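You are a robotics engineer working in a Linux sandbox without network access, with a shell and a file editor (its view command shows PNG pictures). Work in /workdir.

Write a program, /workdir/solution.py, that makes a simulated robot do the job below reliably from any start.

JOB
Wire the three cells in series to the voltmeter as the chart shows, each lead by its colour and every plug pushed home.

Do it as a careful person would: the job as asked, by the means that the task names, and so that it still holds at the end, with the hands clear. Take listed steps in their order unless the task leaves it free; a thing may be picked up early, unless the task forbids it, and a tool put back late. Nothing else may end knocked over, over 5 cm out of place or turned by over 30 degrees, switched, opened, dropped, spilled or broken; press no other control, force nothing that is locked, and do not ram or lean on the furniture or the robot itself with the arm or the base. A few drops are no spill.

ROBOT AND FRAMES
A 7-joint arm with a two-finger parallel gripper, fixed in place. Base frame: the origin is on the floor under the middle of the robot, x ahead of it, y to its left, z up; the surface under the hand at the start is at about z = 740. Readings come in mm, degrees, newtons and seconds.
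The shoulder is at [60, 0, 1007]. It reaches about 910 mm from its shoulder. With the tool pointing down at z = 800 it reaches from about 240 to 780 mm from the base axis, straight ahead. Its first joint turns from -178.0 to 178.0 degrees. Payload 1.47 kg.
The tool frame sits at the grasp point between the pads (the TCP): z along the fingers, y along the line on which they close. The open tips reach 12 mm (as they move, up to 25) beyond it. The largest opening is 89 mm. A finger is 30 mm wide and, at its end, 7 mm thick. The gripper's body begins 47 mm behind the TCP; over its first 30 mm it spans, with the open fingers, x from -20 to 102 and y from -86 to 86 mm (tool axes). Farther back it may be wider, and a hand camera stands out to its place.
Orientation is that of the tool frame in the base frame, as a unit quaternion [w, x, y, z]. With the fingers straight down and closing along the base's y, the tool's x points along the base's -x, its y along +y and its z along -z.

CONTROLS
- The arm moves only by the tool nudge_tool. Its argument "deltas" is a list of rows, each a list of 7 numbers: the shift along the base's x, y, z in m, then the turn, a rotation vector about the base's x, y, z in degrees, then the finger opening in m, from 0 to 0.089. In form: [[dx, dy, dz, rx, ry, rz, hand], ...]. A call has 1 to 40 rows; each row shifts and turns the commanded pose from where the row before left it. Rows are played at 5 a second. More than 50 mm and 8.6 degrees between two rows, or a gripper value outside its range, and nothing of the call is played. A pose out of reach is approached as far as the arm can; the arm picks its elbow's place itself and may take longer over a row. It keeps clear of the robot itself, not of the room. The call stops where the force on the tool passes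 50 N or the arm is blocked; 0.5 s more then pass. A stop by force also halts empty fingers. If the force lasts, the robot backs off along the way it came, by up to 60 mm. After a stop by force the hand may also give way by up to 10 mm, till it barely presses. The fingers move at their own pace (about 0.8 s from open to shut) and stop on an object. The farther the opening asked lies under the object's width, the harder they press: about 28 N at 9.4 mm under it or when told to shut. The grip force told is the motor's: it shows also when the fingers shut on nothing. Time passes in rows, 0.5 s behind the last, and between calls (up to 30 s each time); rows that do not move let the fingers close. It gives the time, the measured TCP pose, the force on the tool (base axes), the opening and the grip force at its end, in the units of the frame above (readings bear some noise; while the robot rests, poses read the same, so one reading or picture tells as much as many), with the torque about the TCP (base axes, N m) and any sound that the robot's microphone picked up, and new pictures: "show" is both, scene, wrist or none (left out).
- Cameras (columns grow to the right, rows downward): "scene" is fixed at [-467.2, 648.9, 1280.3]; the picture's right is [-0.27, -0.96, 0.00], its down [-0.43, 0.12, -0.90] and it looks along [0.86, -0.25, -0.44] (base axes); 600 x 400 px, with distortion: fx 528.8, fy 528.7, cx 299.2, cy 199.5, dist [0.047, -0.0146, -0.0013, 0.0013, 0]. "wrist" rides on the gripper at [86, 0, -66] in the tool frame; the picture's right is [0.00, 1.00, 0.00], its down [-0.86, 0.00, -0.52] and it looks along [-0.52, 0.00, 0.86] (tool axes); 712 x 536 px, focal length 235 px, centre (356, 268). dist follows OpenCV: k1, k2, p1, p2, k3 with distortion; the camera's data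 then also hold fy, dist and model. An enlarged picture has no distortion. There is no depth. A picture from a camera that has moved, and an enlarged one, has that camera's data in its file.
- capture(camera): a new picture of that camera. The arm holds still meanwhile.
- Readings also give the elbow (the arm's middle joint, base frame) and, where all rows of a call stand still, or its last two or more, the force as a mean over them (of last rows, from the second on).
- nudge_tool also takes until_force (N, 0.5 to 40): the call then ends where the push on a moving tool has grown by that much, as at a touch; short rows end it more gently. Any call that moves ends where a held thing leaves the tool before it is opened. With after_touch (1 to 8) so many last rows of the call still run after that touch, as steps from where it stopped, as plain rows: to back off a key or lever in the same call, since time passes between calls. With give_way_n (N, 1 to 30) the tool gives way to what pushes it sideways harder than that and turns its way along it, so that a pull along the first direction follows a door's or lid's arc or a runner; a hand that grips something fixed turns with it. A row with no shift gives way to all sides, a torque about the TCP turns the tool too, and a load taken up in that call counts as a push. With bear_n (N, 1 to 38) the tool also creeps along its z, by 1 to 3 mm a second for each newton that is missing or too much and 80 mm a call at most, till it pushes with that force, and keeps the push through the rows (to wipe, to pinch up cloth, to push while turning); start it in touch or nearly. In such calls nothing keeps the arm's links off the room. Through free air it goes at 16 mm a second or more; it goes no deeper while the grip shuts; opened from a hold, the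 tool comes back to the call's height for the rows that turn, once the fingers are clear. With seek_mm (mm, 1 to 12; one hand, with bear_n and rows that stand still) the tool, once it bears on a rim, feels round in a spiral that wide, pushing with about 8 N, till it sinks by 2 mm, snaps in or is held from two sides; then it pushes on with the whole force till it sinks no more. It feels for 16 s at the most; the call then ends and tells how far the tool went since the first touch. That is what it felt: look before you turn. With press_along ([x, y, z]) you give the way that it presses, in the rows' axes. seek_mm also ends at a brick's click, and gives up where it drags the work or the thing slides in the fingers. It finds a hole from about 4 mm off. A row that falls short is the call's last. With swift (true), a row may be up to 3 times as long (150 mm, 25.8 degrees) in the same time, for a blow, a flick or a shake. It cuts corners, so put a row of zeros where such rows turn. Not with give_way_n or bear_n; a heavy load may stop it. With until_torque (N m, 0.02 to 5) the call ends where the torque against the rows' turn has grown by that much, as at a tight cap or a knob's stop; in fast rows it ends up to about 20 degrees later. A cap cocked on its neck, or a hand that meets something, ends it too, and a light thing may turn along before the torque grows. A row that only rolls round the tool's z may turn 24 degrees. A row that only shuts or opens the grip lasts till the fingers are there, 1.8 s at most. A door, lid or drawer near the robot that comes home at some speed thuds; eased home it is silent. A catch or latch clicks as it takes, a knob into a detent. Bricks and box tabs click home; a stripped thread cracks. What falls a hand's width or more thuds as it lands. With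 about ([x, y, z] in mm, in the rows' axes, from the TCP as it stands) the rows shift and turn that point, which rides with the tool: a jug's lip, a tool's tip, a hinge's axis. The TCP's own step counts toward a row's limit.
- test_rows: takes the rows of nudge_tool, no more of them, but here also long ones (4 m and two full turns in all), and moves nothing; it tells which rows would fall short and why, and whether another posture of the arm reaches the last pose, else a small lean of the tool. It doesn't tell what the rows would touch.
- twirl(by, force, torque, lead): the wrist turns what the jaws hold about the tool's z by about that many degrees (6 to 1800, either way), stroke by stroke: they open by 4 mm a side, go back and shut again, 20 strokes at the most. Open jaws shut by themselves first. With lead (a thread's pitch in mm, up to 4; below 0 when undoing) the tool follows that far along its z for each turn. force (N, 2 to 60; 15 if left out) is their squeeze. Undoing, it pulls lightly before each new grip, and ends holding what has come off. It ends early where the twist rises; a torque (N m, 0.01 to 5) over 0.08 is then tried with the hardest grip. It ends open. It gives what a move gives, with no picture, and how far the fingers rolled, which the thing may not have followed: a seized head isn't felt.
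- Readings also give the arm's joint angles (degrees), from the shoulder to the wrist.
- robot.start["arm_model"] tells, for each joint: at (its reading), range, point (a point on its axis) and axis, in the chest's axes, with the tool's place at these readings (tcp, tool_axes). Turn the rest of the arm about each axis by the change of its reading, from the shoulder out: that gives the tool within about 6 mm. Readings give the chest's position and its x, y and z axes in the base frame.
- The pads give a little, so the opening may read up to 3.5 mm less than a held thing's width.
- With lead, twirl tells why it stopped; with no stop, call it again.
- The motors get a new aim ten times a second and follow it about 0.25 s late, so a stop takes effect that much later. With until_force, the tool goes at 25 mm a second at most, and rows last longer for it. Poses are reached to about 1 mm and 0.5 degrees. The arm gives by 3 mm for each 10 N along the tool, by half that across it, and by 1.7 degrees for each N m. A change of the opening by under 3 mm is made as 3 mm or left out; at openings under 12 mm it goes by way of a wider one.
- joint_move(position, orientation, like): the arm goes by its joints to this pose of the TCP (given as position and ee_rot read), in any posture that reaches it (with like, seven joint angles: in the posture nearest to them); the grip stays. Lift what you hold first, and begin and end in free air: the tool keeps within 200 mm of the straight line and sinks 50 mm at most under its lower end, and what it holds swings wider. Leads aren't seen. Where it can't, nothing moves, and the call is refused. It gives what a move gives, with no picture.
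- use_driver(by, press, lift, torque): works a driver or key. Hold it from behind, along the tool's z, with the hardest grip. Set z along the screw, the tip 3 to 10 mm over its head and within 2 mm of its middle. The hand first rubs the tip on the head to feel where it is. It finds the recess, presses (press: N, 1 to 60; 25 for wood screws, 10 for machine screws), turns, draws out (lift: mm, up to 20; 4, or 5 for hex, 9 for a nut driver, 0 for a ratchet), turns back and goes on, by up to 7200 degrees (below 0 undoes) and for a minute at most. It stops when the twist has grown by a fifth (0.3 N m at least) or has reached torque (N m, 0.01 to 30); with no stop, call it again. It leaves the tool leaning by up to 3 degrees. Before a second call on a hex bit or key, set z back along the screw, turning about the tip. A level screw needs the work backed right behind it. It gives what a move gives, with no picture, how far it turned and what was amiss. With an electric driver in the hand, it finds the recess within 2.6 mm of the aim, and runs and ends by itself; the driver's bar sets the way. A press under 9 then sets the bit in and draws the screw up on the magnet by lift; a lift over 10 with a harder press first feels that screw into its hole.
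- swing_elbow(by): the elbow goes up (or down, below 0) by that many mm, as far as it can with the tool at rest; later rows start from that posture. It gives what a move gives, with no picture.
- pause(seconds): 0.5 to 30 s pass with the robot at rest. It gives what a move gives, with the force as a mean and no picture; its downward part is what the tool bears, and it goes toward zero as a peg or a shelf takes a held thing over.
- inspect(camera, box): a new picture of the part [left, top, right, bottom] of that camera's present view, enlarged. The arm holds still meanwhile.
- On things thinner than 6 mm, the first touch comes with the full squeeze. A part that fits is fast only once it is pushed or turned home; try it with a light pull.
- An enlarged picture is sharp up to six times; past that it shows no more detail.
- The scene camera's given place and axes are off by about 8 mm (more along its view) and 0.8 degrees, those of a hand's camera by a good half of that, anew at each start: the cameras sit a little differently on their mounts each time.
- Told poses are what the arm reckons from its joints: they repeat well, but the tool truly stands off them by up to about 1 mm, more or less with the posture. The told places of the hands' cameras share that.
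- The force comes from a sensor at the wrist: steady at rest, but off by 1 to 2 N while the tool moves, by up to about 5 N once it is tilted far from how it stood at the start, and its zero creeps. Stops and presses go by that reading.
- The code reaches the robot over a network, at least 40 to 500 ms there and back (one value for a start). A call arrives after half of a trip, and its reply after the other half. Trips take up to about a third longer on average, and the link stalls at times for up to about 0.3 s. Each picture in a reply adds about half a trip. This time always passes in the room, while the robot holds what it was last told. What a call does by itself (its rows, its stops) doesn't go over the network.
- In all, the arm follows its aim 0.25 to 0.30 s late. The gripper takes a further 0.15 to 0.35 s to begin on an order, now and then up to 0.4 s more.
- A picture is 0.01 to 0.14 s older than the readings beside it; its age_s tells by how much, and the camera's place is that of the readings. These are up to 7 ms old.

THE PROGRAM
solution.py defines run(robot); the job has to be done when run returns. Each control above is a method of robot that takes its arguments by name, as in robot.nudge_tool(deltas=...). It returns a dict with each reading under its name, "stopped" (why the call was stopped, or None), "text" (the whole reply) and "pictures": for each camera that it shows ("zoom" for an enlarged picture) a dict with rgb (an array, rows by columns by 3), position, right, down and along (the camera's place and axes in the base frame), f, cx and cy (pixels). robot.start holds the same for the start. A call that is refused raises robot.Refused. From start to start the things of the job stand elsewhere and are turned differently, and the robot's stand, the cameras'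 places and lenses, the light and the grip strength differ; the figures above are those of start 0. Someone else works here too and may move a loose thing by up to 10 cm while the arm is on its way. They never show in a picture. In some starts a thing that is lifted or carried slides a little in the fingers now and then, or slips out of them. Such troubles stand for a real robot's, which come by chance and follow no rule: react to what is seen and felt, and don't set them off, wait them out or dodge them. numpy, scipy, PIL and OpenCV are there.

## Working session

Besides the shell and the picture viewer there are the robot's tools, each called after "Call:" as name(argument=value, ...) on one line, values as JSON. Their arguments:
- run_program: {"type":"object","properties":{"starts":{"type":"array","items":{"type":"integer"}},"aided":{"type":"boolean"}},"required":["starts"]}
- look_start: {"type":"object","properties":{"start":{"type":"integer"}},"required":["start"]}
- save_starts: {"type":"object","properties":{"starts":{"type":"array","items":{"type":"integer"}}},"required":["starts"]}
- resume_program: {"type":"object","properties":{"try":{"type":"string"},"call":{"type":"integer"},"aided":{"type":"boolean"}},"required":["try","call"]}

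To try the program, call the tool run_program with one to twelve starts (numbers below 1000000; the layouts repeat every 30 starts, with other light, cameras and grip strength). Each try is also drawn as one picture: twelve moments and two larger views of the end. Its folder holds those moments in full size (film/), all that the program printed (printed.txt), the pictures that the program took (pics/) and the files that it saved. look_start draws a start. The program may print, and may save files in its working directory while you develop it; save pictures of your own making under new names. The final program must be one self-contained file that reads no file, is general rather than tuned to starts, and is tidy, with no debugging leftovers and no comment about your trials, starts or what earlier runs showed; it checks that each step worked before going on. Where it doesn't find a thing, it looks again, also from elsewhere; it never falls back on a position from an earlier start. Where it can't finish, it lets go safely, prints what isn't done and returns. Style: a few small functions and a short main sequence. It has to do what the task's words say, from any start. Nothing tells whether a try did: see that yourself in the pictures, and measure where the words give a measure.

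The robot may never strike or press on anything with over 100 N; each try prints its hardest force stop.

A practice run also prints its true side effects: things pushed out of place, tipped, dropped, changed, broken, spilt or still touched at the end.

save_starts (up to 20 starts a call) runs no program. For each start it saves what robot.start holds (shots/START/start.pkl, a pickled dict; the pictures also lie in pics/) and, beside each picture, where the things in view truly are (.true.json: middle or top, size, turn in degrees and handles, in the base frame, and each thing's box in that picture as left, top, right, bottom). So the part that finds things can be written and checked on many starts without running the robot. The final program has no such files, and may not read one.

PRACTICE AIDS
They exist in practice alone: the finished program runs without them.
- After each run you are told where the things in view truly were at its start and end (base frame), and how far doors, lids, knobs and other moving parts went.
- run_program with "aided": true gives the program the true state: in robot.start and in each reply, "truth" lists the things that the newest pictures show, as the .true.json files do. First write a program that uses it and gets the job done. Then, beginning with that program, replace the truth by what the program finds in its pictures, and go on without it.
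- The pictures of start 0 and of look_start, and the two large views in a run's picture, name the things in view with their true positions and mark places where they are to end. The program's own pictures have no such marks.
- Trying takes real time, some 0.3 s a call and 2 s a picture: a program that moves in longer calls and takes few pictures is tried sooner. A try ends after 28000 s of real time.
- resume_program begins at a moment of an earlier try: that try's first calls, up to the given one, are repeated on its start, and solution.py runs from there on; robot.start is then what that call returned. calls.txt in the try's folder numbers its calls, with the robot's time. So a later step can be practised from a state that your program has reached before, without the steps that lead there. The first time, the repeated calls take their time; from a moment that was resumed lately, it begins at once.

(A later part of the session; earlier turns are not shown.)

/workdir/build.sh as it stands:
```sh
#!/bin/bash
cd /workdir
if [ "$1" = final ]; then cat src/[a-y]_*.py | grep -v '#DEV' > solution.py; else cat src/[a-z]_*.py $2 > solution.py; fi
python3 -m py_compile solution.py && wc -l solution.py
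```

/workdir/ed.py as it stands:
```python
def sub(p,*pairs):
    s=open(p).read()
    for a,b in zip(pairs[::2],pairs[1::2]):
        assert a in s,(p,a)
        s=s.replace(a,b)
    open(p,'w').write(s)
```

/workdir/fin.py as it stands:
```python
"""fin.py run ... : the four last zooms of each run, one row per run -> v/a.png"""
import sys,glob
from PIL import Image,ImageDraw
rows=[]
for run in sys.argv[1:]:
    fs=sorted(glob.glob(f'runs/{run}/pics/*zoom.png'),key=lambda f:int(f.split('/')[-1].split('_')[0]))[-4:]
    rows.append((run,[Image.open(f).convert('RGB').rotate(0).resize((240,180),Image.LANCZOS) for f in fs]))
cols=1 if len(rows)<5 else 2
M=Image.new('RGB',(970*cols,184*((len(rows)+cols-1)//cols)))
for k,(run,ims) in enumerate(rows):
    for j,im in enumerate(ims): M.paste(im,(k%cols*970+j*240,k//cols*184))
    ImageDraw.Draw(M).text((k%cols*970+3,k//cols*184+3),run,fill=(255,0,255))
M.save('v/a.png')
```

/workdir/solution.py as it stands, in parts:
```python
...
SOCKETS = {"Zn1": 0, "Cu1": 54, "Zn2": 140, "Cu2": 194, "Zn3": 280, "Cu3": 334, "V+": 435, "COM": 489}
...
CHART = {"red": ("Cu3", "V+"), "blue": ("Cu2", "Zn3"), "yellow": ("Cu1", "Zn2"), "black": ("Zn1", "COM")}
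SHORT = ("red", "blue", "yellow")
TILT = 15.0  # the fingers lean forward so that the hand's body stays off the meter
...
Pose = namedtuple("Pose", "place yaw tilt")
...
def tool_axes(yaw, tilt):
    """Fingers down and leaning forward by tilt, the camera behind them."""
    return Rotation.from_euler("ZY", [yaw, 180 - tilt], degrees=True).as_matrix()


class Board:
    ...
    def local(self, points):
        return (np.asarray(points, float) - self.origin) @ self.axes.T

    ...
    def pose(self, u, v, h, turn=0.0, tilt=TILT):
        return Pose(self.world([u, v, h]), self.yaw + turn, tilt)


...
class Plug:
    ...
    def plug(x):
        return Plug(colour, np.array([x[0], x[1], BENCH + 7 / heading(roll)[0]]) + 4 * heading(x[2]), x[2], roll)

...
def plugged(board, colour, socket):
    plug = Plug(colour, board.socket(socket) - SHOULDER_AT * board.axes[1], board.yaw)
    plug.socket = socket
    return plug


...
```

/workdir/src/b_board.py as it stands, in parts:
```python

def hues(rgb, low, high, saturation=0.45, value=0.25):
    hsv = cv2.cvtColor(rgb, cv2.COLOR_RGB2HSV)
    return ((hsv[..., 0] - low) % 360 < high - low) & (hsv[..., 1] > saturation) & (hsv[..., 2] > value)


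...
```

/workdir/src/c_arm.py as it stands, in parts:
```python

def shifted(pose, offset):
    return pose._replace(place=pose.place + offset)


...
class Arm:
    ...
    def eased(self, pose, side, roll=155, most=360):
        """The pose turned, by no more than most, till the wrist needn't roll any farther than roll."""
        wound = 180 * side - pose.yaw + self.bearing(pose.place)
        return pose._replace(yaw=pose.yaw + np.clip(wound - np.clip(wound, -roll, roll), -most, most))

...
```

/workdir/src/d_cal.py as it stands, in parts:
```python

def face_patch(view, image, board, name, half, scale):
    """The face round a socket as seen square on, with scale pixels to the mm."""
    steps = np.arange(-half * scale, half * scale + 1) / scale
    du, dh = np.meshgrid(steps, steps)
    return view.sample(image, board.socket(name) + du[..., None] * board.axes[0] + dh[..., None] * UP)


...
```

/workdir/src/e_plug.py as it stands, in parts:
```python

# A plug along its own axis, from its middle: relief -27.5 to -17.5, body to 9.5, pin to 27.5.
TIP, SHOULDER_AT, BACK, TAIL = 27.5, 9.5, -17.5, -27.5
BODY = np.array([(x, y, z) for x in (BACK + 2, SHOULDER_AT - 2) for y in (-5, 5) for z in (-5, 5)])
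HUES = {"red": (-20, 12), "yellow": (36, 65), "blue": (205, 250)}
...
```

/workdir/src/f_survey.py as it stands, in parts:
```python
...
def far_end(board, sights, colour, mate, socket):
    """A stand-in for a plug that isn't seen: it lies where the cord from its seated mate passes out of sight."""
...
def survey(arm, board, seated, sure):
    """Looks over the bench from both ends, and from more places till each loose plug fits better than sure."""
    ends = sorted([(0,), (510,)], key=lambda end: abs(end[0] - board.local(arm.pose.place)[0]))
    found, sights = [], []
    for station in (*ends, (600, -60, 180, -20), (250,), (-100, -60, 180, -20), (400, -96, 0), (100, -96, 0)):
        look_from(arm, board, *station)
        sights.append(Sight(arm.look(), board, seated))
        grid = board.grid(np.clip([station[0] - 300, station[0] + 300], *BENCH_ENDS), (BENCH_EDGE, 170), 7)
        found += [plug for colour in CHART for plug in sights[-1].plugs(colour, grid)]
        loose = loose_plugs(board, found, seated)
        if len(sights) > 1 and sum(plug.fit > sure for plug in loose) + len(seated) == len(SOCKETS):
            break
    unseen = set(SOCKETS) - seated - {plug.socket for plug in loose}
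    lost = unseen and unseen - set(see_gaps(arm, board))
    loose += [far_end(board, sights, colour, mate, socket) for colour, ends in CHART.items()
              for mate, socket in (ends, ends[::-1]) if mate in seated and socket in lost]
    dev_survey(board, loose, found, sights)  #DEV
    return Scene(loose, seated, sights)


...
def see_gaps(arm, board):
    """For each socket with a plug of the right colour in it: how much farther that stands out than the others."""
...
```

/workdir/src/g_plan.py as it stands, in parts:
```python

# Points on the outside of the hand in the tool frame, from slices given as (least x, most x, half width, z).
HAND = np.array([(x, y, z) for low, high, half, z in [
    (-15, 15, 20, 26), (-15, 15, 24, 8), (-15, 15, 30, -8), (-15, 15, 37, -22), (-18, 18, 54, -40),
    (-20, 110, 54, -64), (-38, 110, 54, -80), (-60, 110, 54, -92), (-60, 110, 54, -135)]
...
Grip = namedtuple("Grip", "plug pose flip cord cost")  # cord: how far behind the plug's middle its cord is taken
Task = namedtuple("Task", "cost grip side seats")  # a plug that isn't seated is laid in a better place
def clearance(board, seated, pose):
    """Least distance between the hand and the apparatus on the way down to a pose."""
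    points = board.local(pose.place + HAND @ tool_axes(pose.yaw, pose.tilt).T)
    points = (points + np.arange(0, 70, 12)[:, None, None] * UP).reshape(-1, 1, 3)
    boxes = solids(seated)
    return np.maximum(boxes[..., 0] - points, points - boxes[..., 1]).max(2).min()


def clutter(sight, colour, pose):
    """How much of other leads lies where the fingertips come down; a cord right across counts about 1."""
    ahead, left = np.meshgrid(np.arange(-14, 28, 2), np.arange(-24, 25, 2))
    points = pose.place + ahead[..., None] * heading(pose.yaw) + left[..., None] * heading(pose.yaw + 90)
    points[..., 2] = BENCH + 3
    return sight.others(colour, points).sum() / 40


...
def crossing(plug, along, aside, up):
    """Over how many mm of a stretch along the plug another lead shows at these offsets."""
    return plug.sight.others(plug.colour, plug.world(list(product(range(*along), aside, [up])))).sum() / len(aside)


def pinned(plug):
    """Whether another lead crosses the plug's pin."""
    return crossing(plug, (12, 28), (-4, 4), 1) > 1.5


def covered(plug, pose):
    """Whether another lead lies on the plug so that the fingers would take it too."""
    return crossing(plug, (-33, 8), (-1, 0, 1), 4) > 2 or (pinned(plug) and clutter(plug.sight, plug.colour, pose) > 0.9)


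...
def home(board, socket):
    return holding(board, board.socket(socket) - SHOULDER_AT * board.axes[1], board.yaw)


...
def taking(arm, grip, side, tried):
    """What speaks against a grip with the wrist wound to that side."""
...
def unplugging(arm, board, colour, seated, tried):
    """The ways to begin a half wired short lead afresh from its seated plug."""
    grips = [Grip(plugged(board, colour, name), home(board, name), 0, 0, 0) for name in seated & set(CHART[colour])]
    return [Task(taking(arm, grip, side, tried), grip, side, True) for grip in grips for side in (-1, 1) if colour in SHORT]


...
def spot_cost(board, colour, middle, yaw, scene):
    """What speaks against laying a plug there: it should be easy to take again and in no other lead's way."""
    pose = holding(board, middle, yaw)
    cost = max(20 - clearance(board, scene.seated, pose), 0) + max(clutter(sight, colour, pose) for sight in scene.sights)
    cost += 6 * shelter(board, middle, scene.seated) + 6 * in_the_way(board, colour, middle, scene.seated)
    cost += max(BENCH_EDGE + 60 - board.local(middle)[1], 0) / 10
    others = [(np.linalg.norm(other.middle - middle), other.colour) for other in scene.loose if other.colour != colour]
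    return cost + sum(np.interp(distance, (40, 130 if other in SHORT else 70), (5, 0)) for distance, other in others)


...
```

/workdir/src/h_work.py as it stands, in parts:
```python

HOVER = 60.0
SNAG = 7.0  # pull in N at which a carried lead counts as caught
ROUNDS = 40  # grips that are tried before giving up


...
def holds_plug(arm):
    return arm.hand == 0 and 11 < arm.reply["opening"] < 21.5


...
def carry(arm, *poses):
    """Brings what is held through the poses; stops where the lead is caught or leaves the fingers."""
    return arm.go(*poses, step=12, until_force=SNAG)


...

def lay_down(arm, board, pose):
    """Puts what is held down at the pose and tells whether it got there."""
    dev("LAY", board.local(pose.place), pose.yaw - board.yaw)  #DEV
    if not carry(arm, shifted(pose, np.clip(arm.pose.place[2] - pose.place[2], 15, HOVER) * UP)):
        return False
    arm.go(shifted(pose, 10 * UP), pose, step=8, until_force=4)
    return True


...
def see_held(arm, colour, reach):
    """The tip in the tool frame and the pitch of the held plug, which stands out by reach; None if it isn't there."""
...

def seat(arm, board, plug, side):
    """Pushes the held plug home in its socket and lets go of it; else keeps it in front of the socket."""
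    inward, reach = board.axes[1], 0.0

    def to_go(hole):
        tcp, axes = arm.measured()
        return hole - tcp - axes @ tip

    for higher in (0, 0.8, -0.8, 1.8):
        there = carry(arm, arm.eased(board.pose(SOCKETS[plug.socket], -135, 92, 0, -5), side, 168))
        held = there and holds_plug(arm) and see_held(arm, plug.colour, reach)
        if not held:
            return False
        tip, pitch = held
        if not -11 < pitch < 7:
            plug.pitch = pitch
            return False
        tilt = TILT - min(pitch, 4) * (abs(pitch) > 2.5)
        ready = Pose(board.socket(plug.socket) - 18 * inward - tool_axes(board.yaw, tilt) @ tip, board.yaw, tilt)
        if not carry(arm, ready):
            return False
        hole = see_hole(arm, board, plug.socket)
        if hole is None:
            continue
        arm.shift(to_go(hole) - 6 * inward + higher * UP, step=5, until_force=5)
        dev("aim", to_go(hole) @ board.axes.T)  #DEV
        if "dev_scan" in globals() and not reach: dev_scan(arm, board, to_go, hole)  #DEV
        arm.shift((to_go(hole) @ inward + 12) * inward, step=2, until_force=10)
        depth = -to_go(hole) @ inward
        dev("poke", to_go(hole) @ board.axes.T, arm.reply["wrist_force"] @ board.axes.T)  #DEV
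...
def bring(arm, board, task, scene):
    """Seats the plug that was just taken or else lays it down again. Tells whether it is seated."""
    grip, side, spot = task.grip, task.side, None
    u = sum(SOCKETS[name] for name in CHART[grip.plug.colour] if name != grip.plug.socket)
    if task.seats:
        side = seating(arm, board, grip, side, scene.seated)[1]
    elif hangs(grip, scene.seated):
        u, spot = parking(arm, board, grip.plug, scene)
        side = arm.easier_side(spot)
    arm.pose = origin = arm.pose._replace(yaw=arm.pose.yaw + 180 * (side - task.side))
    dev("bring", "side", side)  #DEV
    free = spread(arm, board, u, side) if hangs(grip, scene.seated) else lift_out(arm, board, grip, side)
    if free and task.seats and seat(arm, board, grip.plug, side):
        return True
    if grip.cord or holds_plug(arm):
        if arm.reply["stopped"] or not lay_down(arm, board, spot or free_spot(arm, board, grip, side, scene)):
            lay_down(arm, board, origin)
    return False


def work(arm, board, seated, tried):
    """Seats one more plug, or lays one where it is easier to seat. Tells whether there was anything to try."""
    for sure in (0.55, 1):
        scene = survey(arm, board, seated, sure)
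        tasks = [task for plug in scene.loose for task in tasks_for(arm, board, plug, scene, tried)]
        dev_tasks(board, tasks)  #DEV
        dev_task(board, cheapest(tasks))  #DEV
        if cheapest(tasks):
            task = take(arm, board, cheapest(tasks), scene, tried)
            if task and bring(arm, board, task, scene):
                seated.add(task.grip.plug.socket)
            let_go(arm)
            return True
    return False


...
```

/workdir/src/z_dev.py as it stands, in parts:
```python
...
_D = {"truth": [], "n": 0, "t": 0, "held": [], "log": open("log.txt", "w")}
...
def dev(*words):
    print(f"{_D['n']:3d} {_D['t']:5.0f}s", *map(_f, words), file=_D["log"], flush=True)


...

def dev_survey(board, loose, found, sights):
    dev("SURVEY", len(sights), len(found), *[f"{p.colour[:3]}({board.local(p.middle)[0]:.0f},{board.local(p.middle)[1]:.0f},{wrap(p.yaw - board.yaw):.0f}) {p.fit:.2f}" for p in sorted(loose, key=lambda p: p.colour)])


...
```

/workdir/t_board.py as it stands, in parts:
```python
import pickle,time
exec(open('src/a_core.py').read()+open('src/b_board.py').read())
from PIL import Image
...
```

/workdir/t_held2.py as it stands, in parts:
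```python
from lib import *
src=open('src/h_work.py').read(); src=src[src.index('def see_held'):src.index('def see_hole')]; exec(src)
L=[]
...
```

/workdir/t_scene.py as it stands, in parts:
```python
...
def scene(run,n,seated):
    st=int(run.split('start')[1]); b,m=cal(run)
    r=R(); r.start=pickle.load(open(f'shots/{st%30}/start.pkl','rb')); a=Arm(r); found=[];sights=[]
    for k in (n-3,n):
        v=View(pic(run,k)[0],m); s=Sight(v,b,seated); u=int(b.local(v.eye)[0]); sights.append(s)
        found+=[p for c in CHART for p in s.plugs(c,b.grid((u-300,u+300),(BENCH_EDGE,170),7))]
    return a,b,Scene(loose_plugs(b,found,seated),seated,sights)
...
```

View /workdir/v/a.png

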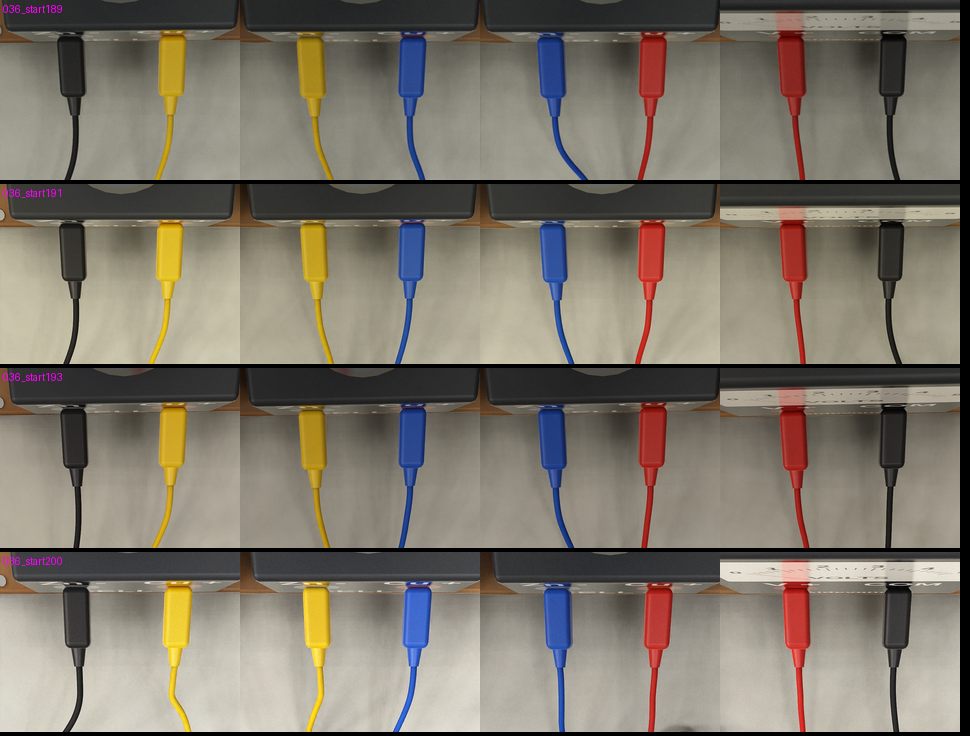

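Call:
run_program(starts=[201,202,203,204,205,206,207,208,209,230,213,224])

```text
start 201: the program ran to its end; ended at 821 s after 308 calls; force stops 0; side effects: none; picture: runs/037_start201/film.png
truly, at the start (base frame, mm): yellow test lead middle [490.0, 229.0, 743.0]; yellow banana plug middle [487.0, 329.0, 747.0], turned -34.0 degrees; yellow banana plug middle [586.0, 261.0, 747.0], turned -34.0 degrees; blue test lead middle [303.0, 503.0, 743.0]; blue banana plug middle [321.0, 598.0, 747.0], turned -44.0 degrees; blue banana plug middle [407.0, 514.0, 747.0], turned -44.0 degrees; red test lead middle [334.0, 353.0, 743.0]; red banana plug middle [347.0, 453.0, 747.0], turned -43.0 degrees; red banana plug middle [434.0, 371.0, 747.0], turned -43.0 degrees; black test lead middle [251.0, 397.0, 742.0]; black banana plug middle [190.0, 747.0, 747.0], turned -58.0 degrees; black banana plug middle [539.0, 187.0, 747.0], turned -58.0 degrees
truly, at the end (base frame, mm): yellow test lead middle [284.0, 557.0, 762.0]; yellow banana plug middle [309.0, 639.0, 786.0], turned -45.0 degrees; yellow banana plug middle [370.0, 578.0, 786.0], turned -45.0 degrees; blue test lead middle [378.0, 460.0, 765.0]; blue banana plug middle [408.0, 540.0, 786.0], turned -45.0 degrees; blue banana plug middle [469.0, 479.0, 786.0], turned -45.0 degrees; red test lead middle [487.0, 350.0, 768.0]; red banana plug middle [507.0, 441.0, 786.0], turned -45.0 degrees; red banana plug middle [579.0, 369.0, 786.0], turned -45.0 degrees; black test lead middle [296.0, 390.0, 750.0]; black banana plug middle [271.0, 677.0, 786.0], turned -45.0 degrees; black banana plug middle [617.0, 331.0, 786.0], turned -45.0 degrees; wiring chart middle [648.0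, 673.0, 873.0], turned -45.0 degrees
rounds 11 0.0 -0.2 -0.2 0.0 0.0 0.0 -0.5 -0.8
All eight plugs are home.

start 202: the program ran to its end; ended at 703 s after 257 calls; force stops 0; side effects: none; picture: runs/037_start202/film.png
truly, at the start (base frame, mm): yellow test lead middle [396.0, 143.0, 744.0]; yellow banana plug middle [396.0, 244.0, 747.0], turned -36.0 degrees; yellow banana plug middle [493.0, 173.0, 747.0], turned -37.0 degrees; blue test lead middle [182.0, 286.0, 743.0]; blue banana plug middle [224.0, 376.0, 747.0], turned -62.0 degrees; blue banana plug middle [282.0, 272.0, 747.0], turned -61.0 degrees; red test lead middle [313.0, 289.0, 745.0]; red banana plug middle [300.0, 385.0, 747.0], turned -31.0 degrees; red banana plug middle [402.0, 324.0, 747.0], turned -31.0 degrees; black test lead middle [337.0, 290.0, 742.0]; black banana plug middle [227.0, 628.0, 747.0], turned -50.0 degrees; black banana plug middle [650.0, 122.0, 747.0], turned -50.0 degrees
truly, at the end (base frame, mm): yellow test lead middle [321.0, 378.0, 762.0]; yellow banana plug middle [345.0, 462.0, 786.0], turned -45.0 degrees; yellow banana plug middle [405.0, 401.0, 786.0], turned -45.0 degrees; blue test lead middle [419.0, 279.0, 763.0]; blue banana plug middle [444.0, 363.0, 786.0], turned -45.0 degrees; blue banana plug middle [505.0, 302.0, 786.0], turned -45.0 degrees; red test lead middle [528.0, 174.0, 768.0]; red banana plug middle [543.0, 264.0, 786.0], turned -45.0 degrees; red banana plug middle [614.0, 193.0, 786.0], turned -45.0 degrees; black test lead middle [363.0, 253.0, 751.0]; black banana plug middle [306.0, 500.0, 786.0], turned -45.0 degrees; black banana plug middle [652.0, 154.0, 786.0], turned -45.0 degrees
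rounds 9 0.2 0.0 0.0 0.2 0.0 0.0 0.2 -0.8
All eight plugs are home.

start 203: the program ran to its end; ended at 788 s after 274 calls; force stops 0; side effects: none; picture: runs/037_start203/film.png
truly, at the start (base frame, mm): yellow test lead middle [355.0, 192.0, 743.0]; yellow banana plug middle [365.0, 292.0, 747.0], turned -43.0 degrees; yellow banana plug middle [454.0, 211.0, 747.0], turned -43.0 degrees; blue test lead middle [196.0, 447.0, 743.0]; blue banana plug middle [224.0, 544.0, 747.0], turned -53.0 degrees; blue banana plug middle [297.0, 448.0, 747.0], turned -53.0 degrees; red test lead middle [345.0, 298.0, 743.0]; red banana plug middle [399.0, 379.0, 747.0], turned -71.0 degrees; red banana plug middle [442.0, 276.0, 747.0], turned -67.0 degrees; black test lead middle [360.0, 258.0, 742.0]; black banana plug middle [180.0, 565.0, 747.0], turned -37.0 degrees; black banana plug middle [710.0, 172.0, 747.0], turned -37.0 degrees
truly, at the end (base frame, mm): yellow test lead middle [285.0, 414.0, 762.0]; yellow banana plug middle [309.0, 497.0, 786.0], turned -45.0 degrees; yellow banana plug middle [370.0, 437.0, 786.0], turned -45.0 degrees; blue test lead middle [385.0, 313.0, 763.0]; blue banana plug middle [408.0, 398.0, 786.0], turned -45.0 degrees; blue banana plug middle [469.0, 338.0, 786.0], turned -45.0 degrees; red test lead middle [489.0, 208.0, 764.0]; red banana plug middle [507.0, 299.0, 786.0], turned -45.0 degrees; red banana plug middle [579.0, 228.0, 786.0], turned -45.0 degrees; black test lead middle [343.0, 257.0, 751.0]; black banana plug middle [271.0, 536.0, 786.0], turned -45.0 degrees; black banana plug middle [617.0, 190.0, 786.0], turned -45.0 degrees; wiring chart middle [624.0, 511.0, 873.0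], turned -45.0 degrees
rounds 10 0.2 0.0 0.2 0.0 0.2 0.2 0.0 -0.5
All eight plugs are home.

start 204: the program ran to its end; ended at 680 s after 253 calls; force stops 0; side effects: none; picture: runs/037_start204/film.png
truly, at the start (base frame, mm): yellow test lead middle [623.0, 137.0, 743.0]; yellow banana plug middle [612.0, 237.0, 747.0], turned -30.0 degrees; yellow banana plug middle [716.0, 178.0, 747.0], turned -30.0 degrees; blue test lead middle [224.0, 495.0, 743.0]; blue banana plug middle [257.0, 590.0, 747.0], turned -56.0 degrees; blue banana plug middle [325.0, 491.0, 747.0], turned -56.0 degrees; red test lead middle [442.0, 249.0, 743.0]; red banana plug middle [453.0, 349.0, 747.0], turned -43.0 degrees; red banana plug middle [541.0, 267.0, 747.0], turned -43.0 degrees; black test lead middle [435.0, 201.0, 742.0]; black banana plug middle [253.0, 507.0, 747.0], turned -37.0 degrees; black banana plug middle [778.0, 108.0, 747.0], turned -37.0 degrees
truly, at the end (base frame, mm): yellow test lead middle [321.0, 447.0, 763.0]; yellow banana plug middle [345.0, 533.0, 786.0], turned -46.0 degrees; yellow banana plug middle [405.0, 472.0, 786.0], turned -45.0 degrees; blue test lead middle [421.0, 348.0, 762.0]; blue banana plug middle [444.0, 434.0, 786.0], turned -45.0 degrees; blue banana plug middle [505.0, 373.0, 786.0], turned -45.0 degrees; red test lead middle [523.0, 246.0, 764.0]; red banana plug middle [543.0, 335.0, 786.0], turned -45.0 degrees; red banana plug middle [614.0, 263.0, 786.0], turned -45.0 degrees; black test lead middle [399.0, 261.0, 750.0]; black banana plug middle [306.0, 571.0, 786.0], turned -45.0 degrees; black banana plug middle [652.0, 225.0, 786.0], turned -45.0 degrees
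rounds 9 0.2 0.0 0.0 0.0 0.2 0.2 0.0 -0.2
All eight plugs are home.

start 205: the program ran to its end; ended at 789 s after 267 calls; force stops 0; side effects: none; picture: runs/037_start205/film.png
truly, at the start (base frame, mm): yellow test lead middle [493.0, 154.0, 743.0]; yellow banana plug middle [457.0, 248.0, 747.0], turned -16.0 degrees; yellow banana plug middle [573.0, 216.0, 747.0], turned -16.0 degrees; blue test lead middle [272.0, 481.0, 743.0]; blue banana plug middle [304.0, 576.0, 747.0], turned -56.0 degrees; blue banana plug middle [372.0, 477.0, 747.0], turned -56.0 degrees; red test lead middle [502.0, 287.0, 743.0]; red banana plug middle [486.0, 386.0, 747.0], turned -27.0 degrees; red banana plug middle [593.0, 331.0, 747.0], turned -27.0 degrees; black test lead middle [418.0, 443.0, 744.0]; black banana plug middle [250.0, 712.0, 747.0], turned -50.0 degrees; black banana plug middle [677.0, 208.0, 747.0], turned -50.0 degrees
truly, at the end (base frame, mm): yellow test lead middle [355.0, 485.0, 763.0]; yellow banana plug middle [380.0, 568.0, 786.0], turned -45.0 degrees; yellow banana plug middle [441.0, 507.0, 786.0], turned -45.0 degrees; blue test lead middle [456.0, 384.0, 763.0]; blue banana plug middle [479.0, 469.0, 786.0], turned -45.0 degrees; blue banana plug middle [540.0, 408.0, 786.0], turned -45.0 degrees; red test lead middle [559.0, 281.0, 763.0]; red banana plug middle [578.0, 370.0, 786.0], turned -45.0 degrees; red banana plug middle [649.0, 299.0, 786.0], turned -45.0 degrees; black test lead middle [424.0, 431.0, 752.0]; black banana plug middle [688.0, 260.0, 786.0], turned -45.0 degrees
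rounds 9 -0.1 -0.3 0.0 0.1 -0.3 -0.3 0.1 0.0
All eight plugs are home.

start 206: the program ran to its end; ended at 732 s after 284 calls; force stops 0; side effects: none; picture: runs/037_start206/film.png
truly, at the start (base frame, mm): yellow test lead middle [488.0, 167.0, 743.0]; yellow banana plug middle [501.0, 267.0, 747.0], turned -45.0 degrees; yellow banana plug middle [587.0, 182.0, 747.0], turned -45.0 degrees; blue test lead middle [130.0, 442.0, 744.0]; blue banana plug middle [180.0, 532.0, 747.0], turned -62.0 degrees; blue banana plug middle [224.0, 425.0, 747.0], turned -61.0 degrees; red test lead middle [283.0, 356.0, 743.0]; red banana plug middle [338.0, 440.0, 747.0], turned -70.0 degrees; red banana plug middle [380.0, 327.0, 747.0], turned -70.0 degrees; black test lead middle [238.0, 282.0, 743.0]; black banana plug middle [150.0, 626.0, 747.0], turned -52.0 degrees; black banana plug middle [543.0, 96.0, 747.0], turned -53.0 degrees
truly, at the end (base frame, mm): yellow test lead middle [250.0, 449.0, 762.0]; yellow banana plug middle [274.0, 533.0, 786.0], turned -45.0 degrees; yellow banana plug middle [335.0, 472.0, 786.0], turned -45.0 degrees; blue test lead middle [347.0, 350.0, 765.0]; blue banana plug middle [373.0, 434.0, 786.0], turned -45.0 degrees; blue banana plug middle [434.0, 373.0, 786.0], turned -45.0 degrees; red test lead middle [454.0, 244.0, 765.0]; red banana plug middle [472.0, 335.0, 786.0], turned -45.0 degrees; red banana plug middle [543.0, 263.0, 786.0], turned -45.0 degrees; black test lead middle [316.0, 310.0, 752.0]; black banana plug middle [236.0, 571.0, 786.0], turned -45.0 degrees; black banana plug middle [582.0, 225.0, 786.0], turned -45.0 degrees
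rounds 10 0.0 -0.2 0.0 0.1 0.1 0.2 -0.1 -0.4
All eight plugs are home.

start 207: the program ran to its end; ended at 721 s after 264 calls; force stops 0; side effects: none; picture: runs/037_start207/film.png
truly, at the start (base frame, mm): yellow test lead middle [437.0, 153.0, 743.0]; yellow banana plug middle [470.0, 248.0, 747.0], turned -56.0 degrees; yellow banana plug middle [538.0, 149.0, 747.0], turned -56.0 degrees; blue test lead middle [122.0, 422.0, 743.0]; blue banana plug middle [169.0, 511.0, 747.0], turned -64.0 degrees; blue banana plug middle [221.0, 403.0, 747.0], turned -64.0 degrees; red test lead middle [233.0, 336.0, 743.0]; red banana plug middle [303.0, 409.0, 747.0], turned -80.0 degrees; red banana plug middle [323.0, 290.0, 747.0], turned -80.0 degrees; black test lead middle [278.0, 432.0, 743.0]; black banana plug middle [152.0, 752.0, 747.0], turned -54.0 degrees; black banana plug middle [536.0, 215.0, 747.0], turned -54.0 degrees
truly, at the end (base frame, mm): yellow test lead middle [252.0, 448.0, 762.0]; yellow banana plug middle [274.0, 533.0, 786.0], turned -45.0 degrees; yellow banana plug middle [335.0, 472.0, 786.0], turned -45.0 degrees; blue test lead middle [348.0, 349.0, 765.0]; blue banana plug middle [373.0, 434.0, 786.0], turned -45.0 degrees; blue banana plug middle [434.0, 373.0, 786.0], turned -45.0 degrees; red test lead middle [452.0, 247.0, 763.0]; red banana plug middle [472.0, 335.0, 786.0], turned -45.0 degrees; red banana plug middle [543.0, 263.0, 786.0], turned -45.0 degrees; black test lead middle [305.0, 361.0, 752.0]; black banana plug middle [236.0, 571.0, 786.0], turned -46.0 degrees; black banana plug middle [582.0, 225.0, 786.0], turned -45.0 degrees
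rounds 9 0.1 0.0 -0.1 -0.1 0.1 0.0 -0.1 -0.0
All eight plugs are home.

start 208: the program ran to its end; ended at 759 s after 257 calls; force stops 0; side effects: none; picture: runs/037_start208/film.png
truly, at the start (base frame, mm): yellow test lead middle [487.0, 95.0, 745.0]; yellow banana plug middle [489.0, 196.0, 747.0], turned -38.0 degrees; yellow banana plug middle [584.0, 121.0, 747.0], turned -38.0 degrees; blue test lead middle [232.0, 324.0, 746.0]; blue banana plug middle [242.0, 423.0, 747.0], turned -42.0 degrees; blue banana plug middle [331.0, 344.0, 747.0], turned -42.0 degrees; red test lead middle [488.0, 190.0, 743.0]; red banana plug middle [484.0, 291.0, 747.0], turned -34.0 degrees; red banana plug middle [583.0, 224.0, 747.0], turned -34.0 degrees; black test lead middle [313.0, 280.0, 742.0]; black banana plug middle [145.0, 594.0, 747.0], turned -40.0 degrees; black banana plug middle [653.0, 173.0, 747.0], turned -40.0 degrees
truly, at the end (base frame, mm): yellow test lead middle [356.0, 413.0, 763.0]; yellow banana plug middle [380.0, 497.0, 786.0], turned -45.0 degrees; yellow banana plug middle [441.0, 437.0, 786.0], turned -45.0 degrees; blue test lead middle [455.0, 312.0, 765.0]; blue banana plug middle [479.0, 398.0, 786.0], turned -45.0 degrees; blue banana plug middle [540.0, 338.0, 786.0], turned -45.0 degrees; red test lead middle [558.0, 211.0, 763.0]; red banana plug middle [578.0, 299.0, 786.0], turned -45.0 degrees; red banana plug middle [649.0, 228.0, 786.0], turned -45.0 degrees; black test lead middle [364.0, 234.0, 747.0]; black banana plug middle [342.0, 536.0, 786.0], turned -45.0 degrees; black banana plug middle [688.0, 190.0, 786.0], turned -45.0 degrees; wiring chart middle [717.0, 511.0, 873.0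], turned -54.0 degrees
rounds 9 0.1 -0.3 0.1 0.0 0.1 0.0 -0.2 -0.6
All eight plugs are home.

start 209: the program ran to its end; ended at 754 s after 258 calls; force stops 0; side effects: none; picture: runs/037_start209/film.png
truly, at the start (base frame, mm): yellow test lead middle [425.0, 196.0, 743.0]; yellow banana plug middle [440.0, 296.0, 747.0], turned -45.0 degrees; yellow banana plug middle [525.0, 211.0, 747.0], turned -45.0 degrees; blue test lead middle [161.0, 475.0, 743.0]; blue banana plug middle [175.0, 574.0, 747.0], turned -45.0 degrees; blue banana plug middle [260.0, 489.0, 747.0], turned -45.0 degrees; red test lead middle [264.0, 297.0, 746.0]; red banana plug middle [284.0, 392.0, 747.0], turned -50.0 degrees; red banana plug middle [364.0, 311.0, 747.0], turned -47.0 degrees; black test lead middle [290.0, 284.0, 742.0]; black banana plug middle [167.0, 618.0, 747.0], turned -48.0 degrees; black banana plug middle [612.0, 130.0, 747.0], turned -48.0 degrees
truly, at the end (base frame, mm): yellow test lead middle [251.0, 447.0, 763.0]; yellow banana plug middle [274.0, 533.0, 786.0], turned -45.0 degrees; yellow banana plug middle [335.0, 472.0, 786.0], turned -45.0 degrees; blue test lead middle [348.0, 349.0, 765.0]; blue banana plug middle [373.0, 434.0, 786.0], turned -45.0 degrees; blue banana plug middle [434.0, 373.0, 786.0], turned -45.0 degrees; red test lead middle [454.0, 244.0, 765.0]; red banana plug middle [472.0, 335.0, 786.0], turned -45.0 degrees; red banana plug middle [543.0, 263.0, 786.0], turned -45.0 degrees; black test lead middle [287.0, 277.0, 751.0]; black banana plug middle [236.0, 571.0, 786.0], turned -45.0 degrees; black banana plug middle [582.0, 225.0, 786.0], turned -45.0 degrees
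rounds 9 0.2 0.0 0.2 0.2 0.0 0.0 0.2 -0.2
All eight plugs are home.

start 230: the program ran to its end; ended at 725 s after 265 calls; force stops 0; side effects: none; picture: runs/037_start230/film.png
truly, at the start (base frame, mm): yellow test lead middle [461.0, 204.0, 744.0]; yellow banana plug middle [482.0, 302.0, 747.0], turned -49.0 degrees; yellow banana plug middle [561.0, 212.0, 747.0], turned -49.0 degrees; blue test lead middle [269.0, 509.0, 743.0]; blue banana plug middle [281.0, 609.0, 747.0], turned -43.0 degrees; blue banana plug middle [368.0, 527.0, 747.0], turned -43.0 degrees; red test lead middle [358.0, 377.0, 743.0]; red banana plug middle [368.0, 477.0, 747.0], turned -43.0 degrees; red banana plug middle [457.0, 396.0, 747.0], turned -43.0 degrees; black test lead middle [392.0, 301.0, 743.0]; black banana plug middle [226.0, 617.0, 747.0], turned -40.0 degrees; black banana plug middle [731.0, 191.0, 747.0], turned -40.0 degrees
truly, at the end (base frame, mm): yellow test lead middle [320.0, 520.0, 762.0]; yellow banana plug middle [345.0, 604.0, 786.0], turned -45.0 degrees; yellow banana plug middle [406.0, 543.0, 786.0], turned -45.0 degrees; blue test lead middle [418.0, 420.0, 765.0]; blue banana plug middle [444.0, 504.0, 786.0], turned -45.0 degrees; blue banana plug middle [504.0, 444.0, 786.0], turned -45.0 degrees; red test lead middle [524.0, 314.0, 765.0]; red banana plug middle [543.0, 405.0, 786.0], turned -45.0 degrees; red banana plug middle [614.0, 334.0, 786.0], turned -45.0 degrees; black test lead middle [418.0, 358.0, 751.0]; black banana plug middle [652.0, 296.0, 786.0], turned -45.0 degrees; wiring chart middle [680.0, 583.0, 873.0], turned -44.0 degrees
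rounds 9 0.0 -0.2 0.0 0.2 0.0 0.0 0.0 -0.5
All eight plugs are home.

start 213: the program ran to its end; ended at 799 s after 313 calls; force stops 0; side effects: none; picture: runs/037_start213/film.png
truly, at the start (base frame, mm): yellow test lead middle [524.0, 95.0, 743.0]; yellow banana plug middle [488.0, 189.0, 747.0], turned -16.0 degrees; yellow banana plug middle [604.0, 157.0, 747.0], turned -16.0 degrees; blue test lead middle [286.0, 275.0, 744.0]; blue banana plug middle [286.0, 375.0, 747.0], turned -37.0 degrees; blue banana plug middle [382.0, 303.0, 747.0], turned -37.0 degrees; red test lead middle [369.0, 282.0, 743.0]; red banana plug middle [424.0, 367.0, 747.0], turned -69.0 degrees; red banana plug middle [466.0, 254.0, 747.0], turned -70.0 degrees; black test lead middle [433.0, 328.0, 742.0]; black banana plug middle [244.0, 631.0, 747.0], turned -36.0 degrees; wiring chart middle [599.0, 636.0, 873.0], turned -52.0 degrees
truly, at the end (base frame, mm): yellow test lead middle [321.0, 447.0, 763.0]; yellow banana plug middle [345.0, 533.0, 786.0], turned -46.0 degrees; yellow banana plug middle [405.0, 472.0, 786.0], turned -45.0 degrees; blue test lead middle [420.0, 344.0, 770.0]; blue banana plug middle [444.0, 434.0, 786.0], turned -59.0 degrees; blue banana plug middle [505.0, 373.0, 786.0], turned -45.0 degrees; red test lead middle [520.0, 250.0, 763.0]; red banana plug middle [543.0, 335.0, 786.0], turned -45.0 degrees; red banana plug middle [614.0, 263.0, 786.0], turned -24.0 degrees; black test lead middle [411.0, 316.0, 751.0]; black banana plug middle [306.0, 571.0, 786.0], turned -45.0 degrees; black banana plug middle [652.0, 225.0, 786.0], turned -45.0 degrees
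rounds 11 0.0 -0.2 0.0 0.2 0.0 0.0 0.0 0.0
All eight plugs are home.

start 224: the program ran to its end; ended at 781 s after 296 calls; force stops 0; side effects: none; picture: runs/037_start224/film.png
truly, at the start (base frame, mm): yellow test lead middle [472.0, 275.0, 744.0]; yellow banana plug middle [453.0, 374.0, 747.0], turned -26.0 degrees; yellow banana plug middle [561.0, 321.0, 747.0], turned -26.0 degrees; blue test lead middle [237.0, 457.0, 743.0]; blue banana plug middle [261.0, 555.0, 747.0], turned -50.0 degrees; blue banana plug middle [338.0, 463.0, 747.0], turned -50.0 degrees; red test lead middle [429.0, 360.0, 743.0]; red banana plug middle [442.0, 460.0, 747.0], turned -44.0 degrees; red banana plug middle [528.0, 376.0, 747.0], turned -44.0 degrees; black test lead middle [421.0, 369.0, 744.0]; black banana plug middle [339.0, 714.0, 747.0], turned -48.0 degrees; black banana plug middle [782.0, 225.0, 747.0], turned -48.0 degrees
truly, at the end (base frame, mm): yellow test lead middle [356.0, 484.0, 763.0]; yellow banana plug middle [380.0, 568.0, 786.0], turned -45.0 degrees; yellow banana plug middle [441.0, 507.0, 786.0], turned -45.0 degrees; blue test lead middle [456.0, 383.0, 764.0]; blue banana plug middle [479.0, 469.0, 786.0], turned -45.0 degrees; blue banana plug middle [540.0, 408.0, 786.0], turned -45.0 degrees; red test lead middle [558.0, 282.0, 763.0]; red banana plug middle [578.0, 370.0, 786.0], turned -45.0 degrees; red banana plug middle [649.0, 299.0, 786.0], turned -45.0 degrees; black test lead middle [343.0, 319.0, 746.0]; black banana plug middle [342.0, 606.0, 786.0], turned -45.0 degrees; black banana plug middle [688.0, 261.0, 786.0], turned -45.0 degrees
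rounds 11 0.2 0.0 0.0 0.0 0.2 0.0 0.5 -0.2
All eight plugs are home.
```

```bash
cd /workdir && cp -r src old/src_037 && python3 fin.py 037_start205 037_start230 033_start184 && python3 - <<'EOF'
from ed import sub
sub('src/f_survey.py','''    unseen = set(SOCKETS) - seated - {plug.socket for plug in loose}
    lost = unseen and unseen - set(see_gaps(arm, board))
    loose += [far_end(board, sights, colour, mate, socket) for colour, ends in CHART.items()
              for mate, socket in (ends, ends[::-1]) if mate in seated and socket in lost]
''','''    lost = [(colour, mate, socket) for colour, ends in CHART.items() for mate, socket in (ends, ends[::-1])
            if mate in seated and socket not in seated | {plug.socket for plug in loose}]
    filled = see_gaps(arm, board) if lost else {}
    loose += [far_end(board, sights, colour, mate, socket) for colour, mate, socket in lost if socket not in filled]
''')
EOF
./build.sh final && awk 'length>120{print FILENAME":"NR": "length}' solution.py; grep -n "dev\b\|dev_\|DEV" solution.py; python3 -m pyflakes solution.py 2>&1 | head; python3 - <<'EOF'
import ast,re
s=open('/workdir/solution.py').read(); t=ast.parse(s)
names=[n.name for n in ast.walk(t) if isinstance(n,(ast.FunctionDef,ast.ClassDef))]+[x.id for n in t.body if isinstance(n,ast.Assign) for tg in n.targets for x in ast.walk(tg) if isinstance(x,ast.Name)]
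print('used once:',[n for n in names if len(re.findall(r'\b'+n+r'\b',s))<2])
for f in ast.walk(t):
    if isinstance(f,ast.FunctionDef):
        st={x.id for x in ast.walk(f) if isinstance(x,ast.Name) and isinstance(x.ctx,ast.Store)}|{a.arg for a in f.args.args}
        ld={x.id for x in ast.walk(f) if isinstance(x,ast.Name) and isinstance(x.ctx,ast.Load)}
        if st-ld-{'_','self'}: print(f.name,st-ld-{'_','self'})
        if f.end_lineno-f.lineno>22: print('long',f.name,f.end_lineno-f.lineno+1)
print(len([n for n in t.body if isinstance(n,ast.FunctionDef)]),'functions')
EOF
grep -h "HEARD" runs/037_*/log.txt | awk '{$1="";$2="";print}' | sort | uniq -c
```

```text
1159 solution.py
solution.py:671: 121
solution.py:765: 124
solution.py:801: 122
python3.13: No module named pyflakes
used once: ['run']
long spot_board 29
long find_board 24
long free_spot 24
lay_down {'board'}
long seat 34
80 functions
     96   HEARD ['heard: snap']
```

View /workdir/v/a.png

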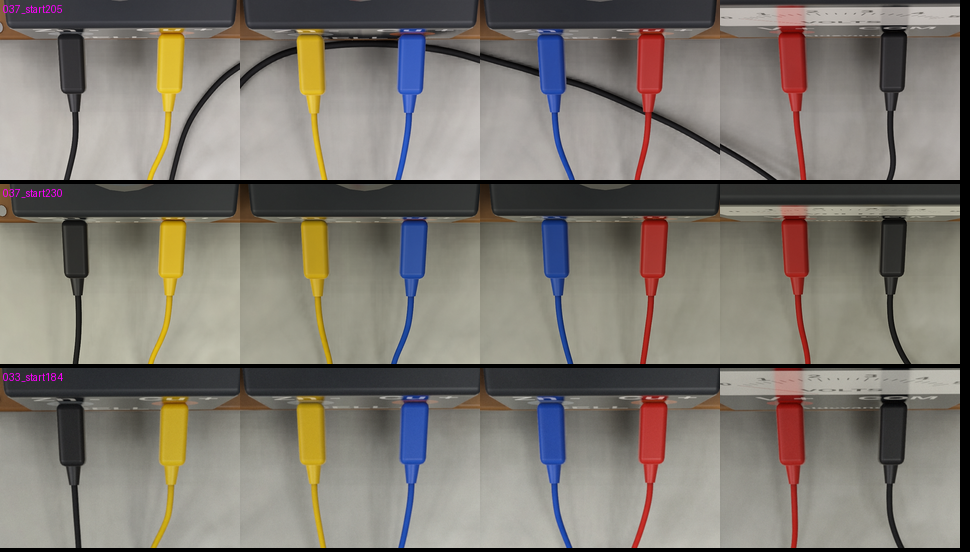

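```bash
cd /workdir && python3 - <<'EOF'
from ed import sub
sub('src/h_work.py','''def seat(arm, board, plug, side):''','''def line_up(arm, board, plug, side, reach):
    """Brings the held plug's pin before its socket. Gives the pin's tip in the tool frame, or None."""
    there = carry(arm, arm.eased(board.pose(SOCKETS[plug.socket], -135, 92, 0, -5), side, 168))
    held = there and holds_plug(arm) and see_held(arm, plug.colour, reach)
    if not held:
        return None
    tip, pitch = held
    if not -11 < pitch < 7:
        plug.pitch = pitch
        return None
    tilt = TILT - min(pitch, 4) * (abs(pitch) > 2.5)
    place = board.socket(plug.socket) - 18 * board.axes[1] - tool_axes(board.yaw, tilt) @ tip
    return tip if carry(arm, Pose(place, board.yaw, tilt)) else None


def seat(arm, board, plug, side):''',
'''        there = carry(arm, arm.eased(board.pose(SOCKETS[plug.socket], -135, 92, 0, -5), side, 168))
        held = there and holds_plug(arm) and see_held(arm, plug.colour, reach)
        if not held:
            return False
        tip, pitch = held
        if not -11 < pitch < 7:
            plug.pitch = pitch
            return False
        tilt = TILT - min(pitch, 4) * (abs(pitch) > 2.5)
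        ready = Pose(board.socket(plug.socket) - 18 * inward - tool_axes(board.yaw, tilt) @ tip, board.yaw, tilt)
        if not carry(arm, ready):
            return False
''','''        tip = line_up(arm, board, plug, side, reach)
        if tip is None:
            return False
''',
'def lay_down(arm, board, pose):','def lay_down(arm, pose):',
'''    dev("LAY", board.local(pose.place), pose.yaw - board.yaw)  #DEV
''','''    dev("LAY", _D["board"].local(pose.place), pose.yaw - _D["board"].yaw)  #DEV
''',
'not lay_down(arm, board, spot or','not lay_down(arm, spot or','lay_down(arm, board, origin)','lay_down(arm, origin)',
'''

HOVER = 60.0
''','''

# ---- Taking, carrying and seating the plugs ----

HOVER = 60.0
''',
'''def work(arm, board, seated, tried):''','''# ---- The job ----

def work(arm, board, seated, tried):''')
sub('src/z_dev.py','''def dev_survey(board, loose, found, sights):
''','''def dev_survey(board, loose, found, sights):
    _D["board"] = board
''')
sub('src/g_plan.py','''    return crossing(plug, (-33, 8), (-1, 0, 1), 4) > 2 or (pinned(plug) and clutter(plug.sight, plug.colour, pose) > 0.9)
''','''    on_body = crossing(plug, (-33, 8), (-1, 0, 1), 4) > 2
    return on_body or (pinned(plug) and clutter(plug.sight, plug.colour, pose) > 0.9)
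''','''    grips = [Grip(plugged(board, colour, name), home(board, name), 0, 0, 0) for name in seated & set(CHART[colour])]
    return [Task(taking(arm, grip, side, tried), grip, side, True) for grip in grips for side in (-1, 1) if colour in SHORT]
''','''    sockets = seated.intersection(CHART[colour]) if colour in SHORT else ()
    grips = [Grip(plugged(board, colour, name), home(board, name), 0, 0, 0) for name in sockets]
    return [Task(taking(arm, grip, side, tried), grip, side, True) for grip in grips for side in (-1, 1)]
''','''    cost = max(20 - clearance(board, scene.seated, pose), 0) + max(clutter(sight, colour, pose) for sight in scene.sights)
''','''    cost = max(20 - clearance(board, scene.seated, pose), 0)
    cost += max(clutter(sight, colour, pose) for sight in scene.sights)
''','''

# Points on the outside of the hand''','''

# ---- Choosing the next grip ----

# Points on the outside of the hand''')
sub('src/b_board.py','''

def hues(''','''

# ---- Spotting the board ----

def hues(''')
sub('src/c_arm.py','''

def shifted(''','''

# ---- Moving the arm ----

def shifted(''')
sub('src/d_cal.py','''

def face_patch(''','''

# ---- Measuring the board and the camera ----

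def face_patch(''')
sub('src/e_plug.py','''

# A plug along its own axis''','''

# ---- Seeing plugs and cords ----

# A plug along its own axis''')
EOF
./build.sh final && awk 'length>120{print FILENAME":"NR": "length}' solution.py; grep -n "dev\b\|dev_\|DEV\|open(\|pickle" solution.py; grep -n -B2 -A2 "^# ----" solution.py | head -50; sed -n '/^# ---- The job/,$p' solution.py; cp solution.py old/final_038.py
```

```text
1182 solution.py
100-
101-
102:# ---- Spotting the board ----
103-
104-def hues(rgb, low, high, saturation=0.45, value=0.25):
--
138-
139-
140:# ---- Moving the arm ----
141-
142-def shifted(pose, offset):
--
285-
286-
287:# ---- Measuring the board and the camera ----
288-
289-def face_patch(view, image, board, name, half, scale):
--
382-
383-
384:# ---- Seeing plugs and cords ----
385-
386-# A plug along its own axis, from its middle: relief -27.5 to -17.5, body to 9.5, pin to 27.5.
--
627-
628-
629:# ---- Choosing the next grip ----
630-
631-# Points on the outside of the hand in the tool frame, from slices given as (least x, most x, half width, z).
--
859-
860-
861:# ---- Taking, carrying and seating the plugs ----
862-
863-HOVER = 60.0
--
1140-
1141-
1142:# ---- The job ----
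1143-
1144-def work(arm, board, seated, tried):
# ---- The job ----

def work(arm, board, seated, tried):
    """Seats one more plug, or lays one where it is easier to seat. Tells whether there was anything to try."""
    for sure in (0.55, 1):
        scene = survey(arm, board, seated, sure)
        tasks = [task for plug in scene.loose for task in tasks_for(arm, board, plug, scene, tried)]
        if cheapest(tasks):
            task = take(arm, board, cheapest(tasks), scene, tried)
            if task and bring(arm, board, task, scene):
                seated.add(task.grip.plug.socket)
            let_go(arm)
            return True
    return False


def wire(arm, board):
    """Seats the plugs, looks each one over and mends what is amiss. Gives the sockets that aren't done."""
    seated, tried = set(), []
    for passes_left in (3, 2, 1, 0):
        while len(seated) < len(SOCKETS) and len(tried) < ROUNDS and work(arm, board, seated, tried):
            pass
        gaps = see_gaps(arm, board)
        amiss = [name for name in SOCKETS if gaps.get(name, np.inf) > 1.5]
        if not passes_left or (seated == set(gaps) and seated.isdisjoint(amiss)):
            return amiss
        seated = {name for name, gap in gaps.items() if name not in amiss or mend(arm, board, name, gap)}


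def run(robot):
    arm = Arm(robot)
    try:
        board = find_board(arm)
        if board is None:
            print("Not done: the cells and the meter weren't found, so no lead is plugged in.")
            return
        amiss = wire(arm, board)
        print("Not done: no plug is home in " + ", ".join(amiss) + "." if amiss else "All eight plugs are home.")
    except robot.Refused as refusal:
        print("Not done: the wiring broke off unchecked, as a move was refused:", refusal)
        let_go(arm)
```

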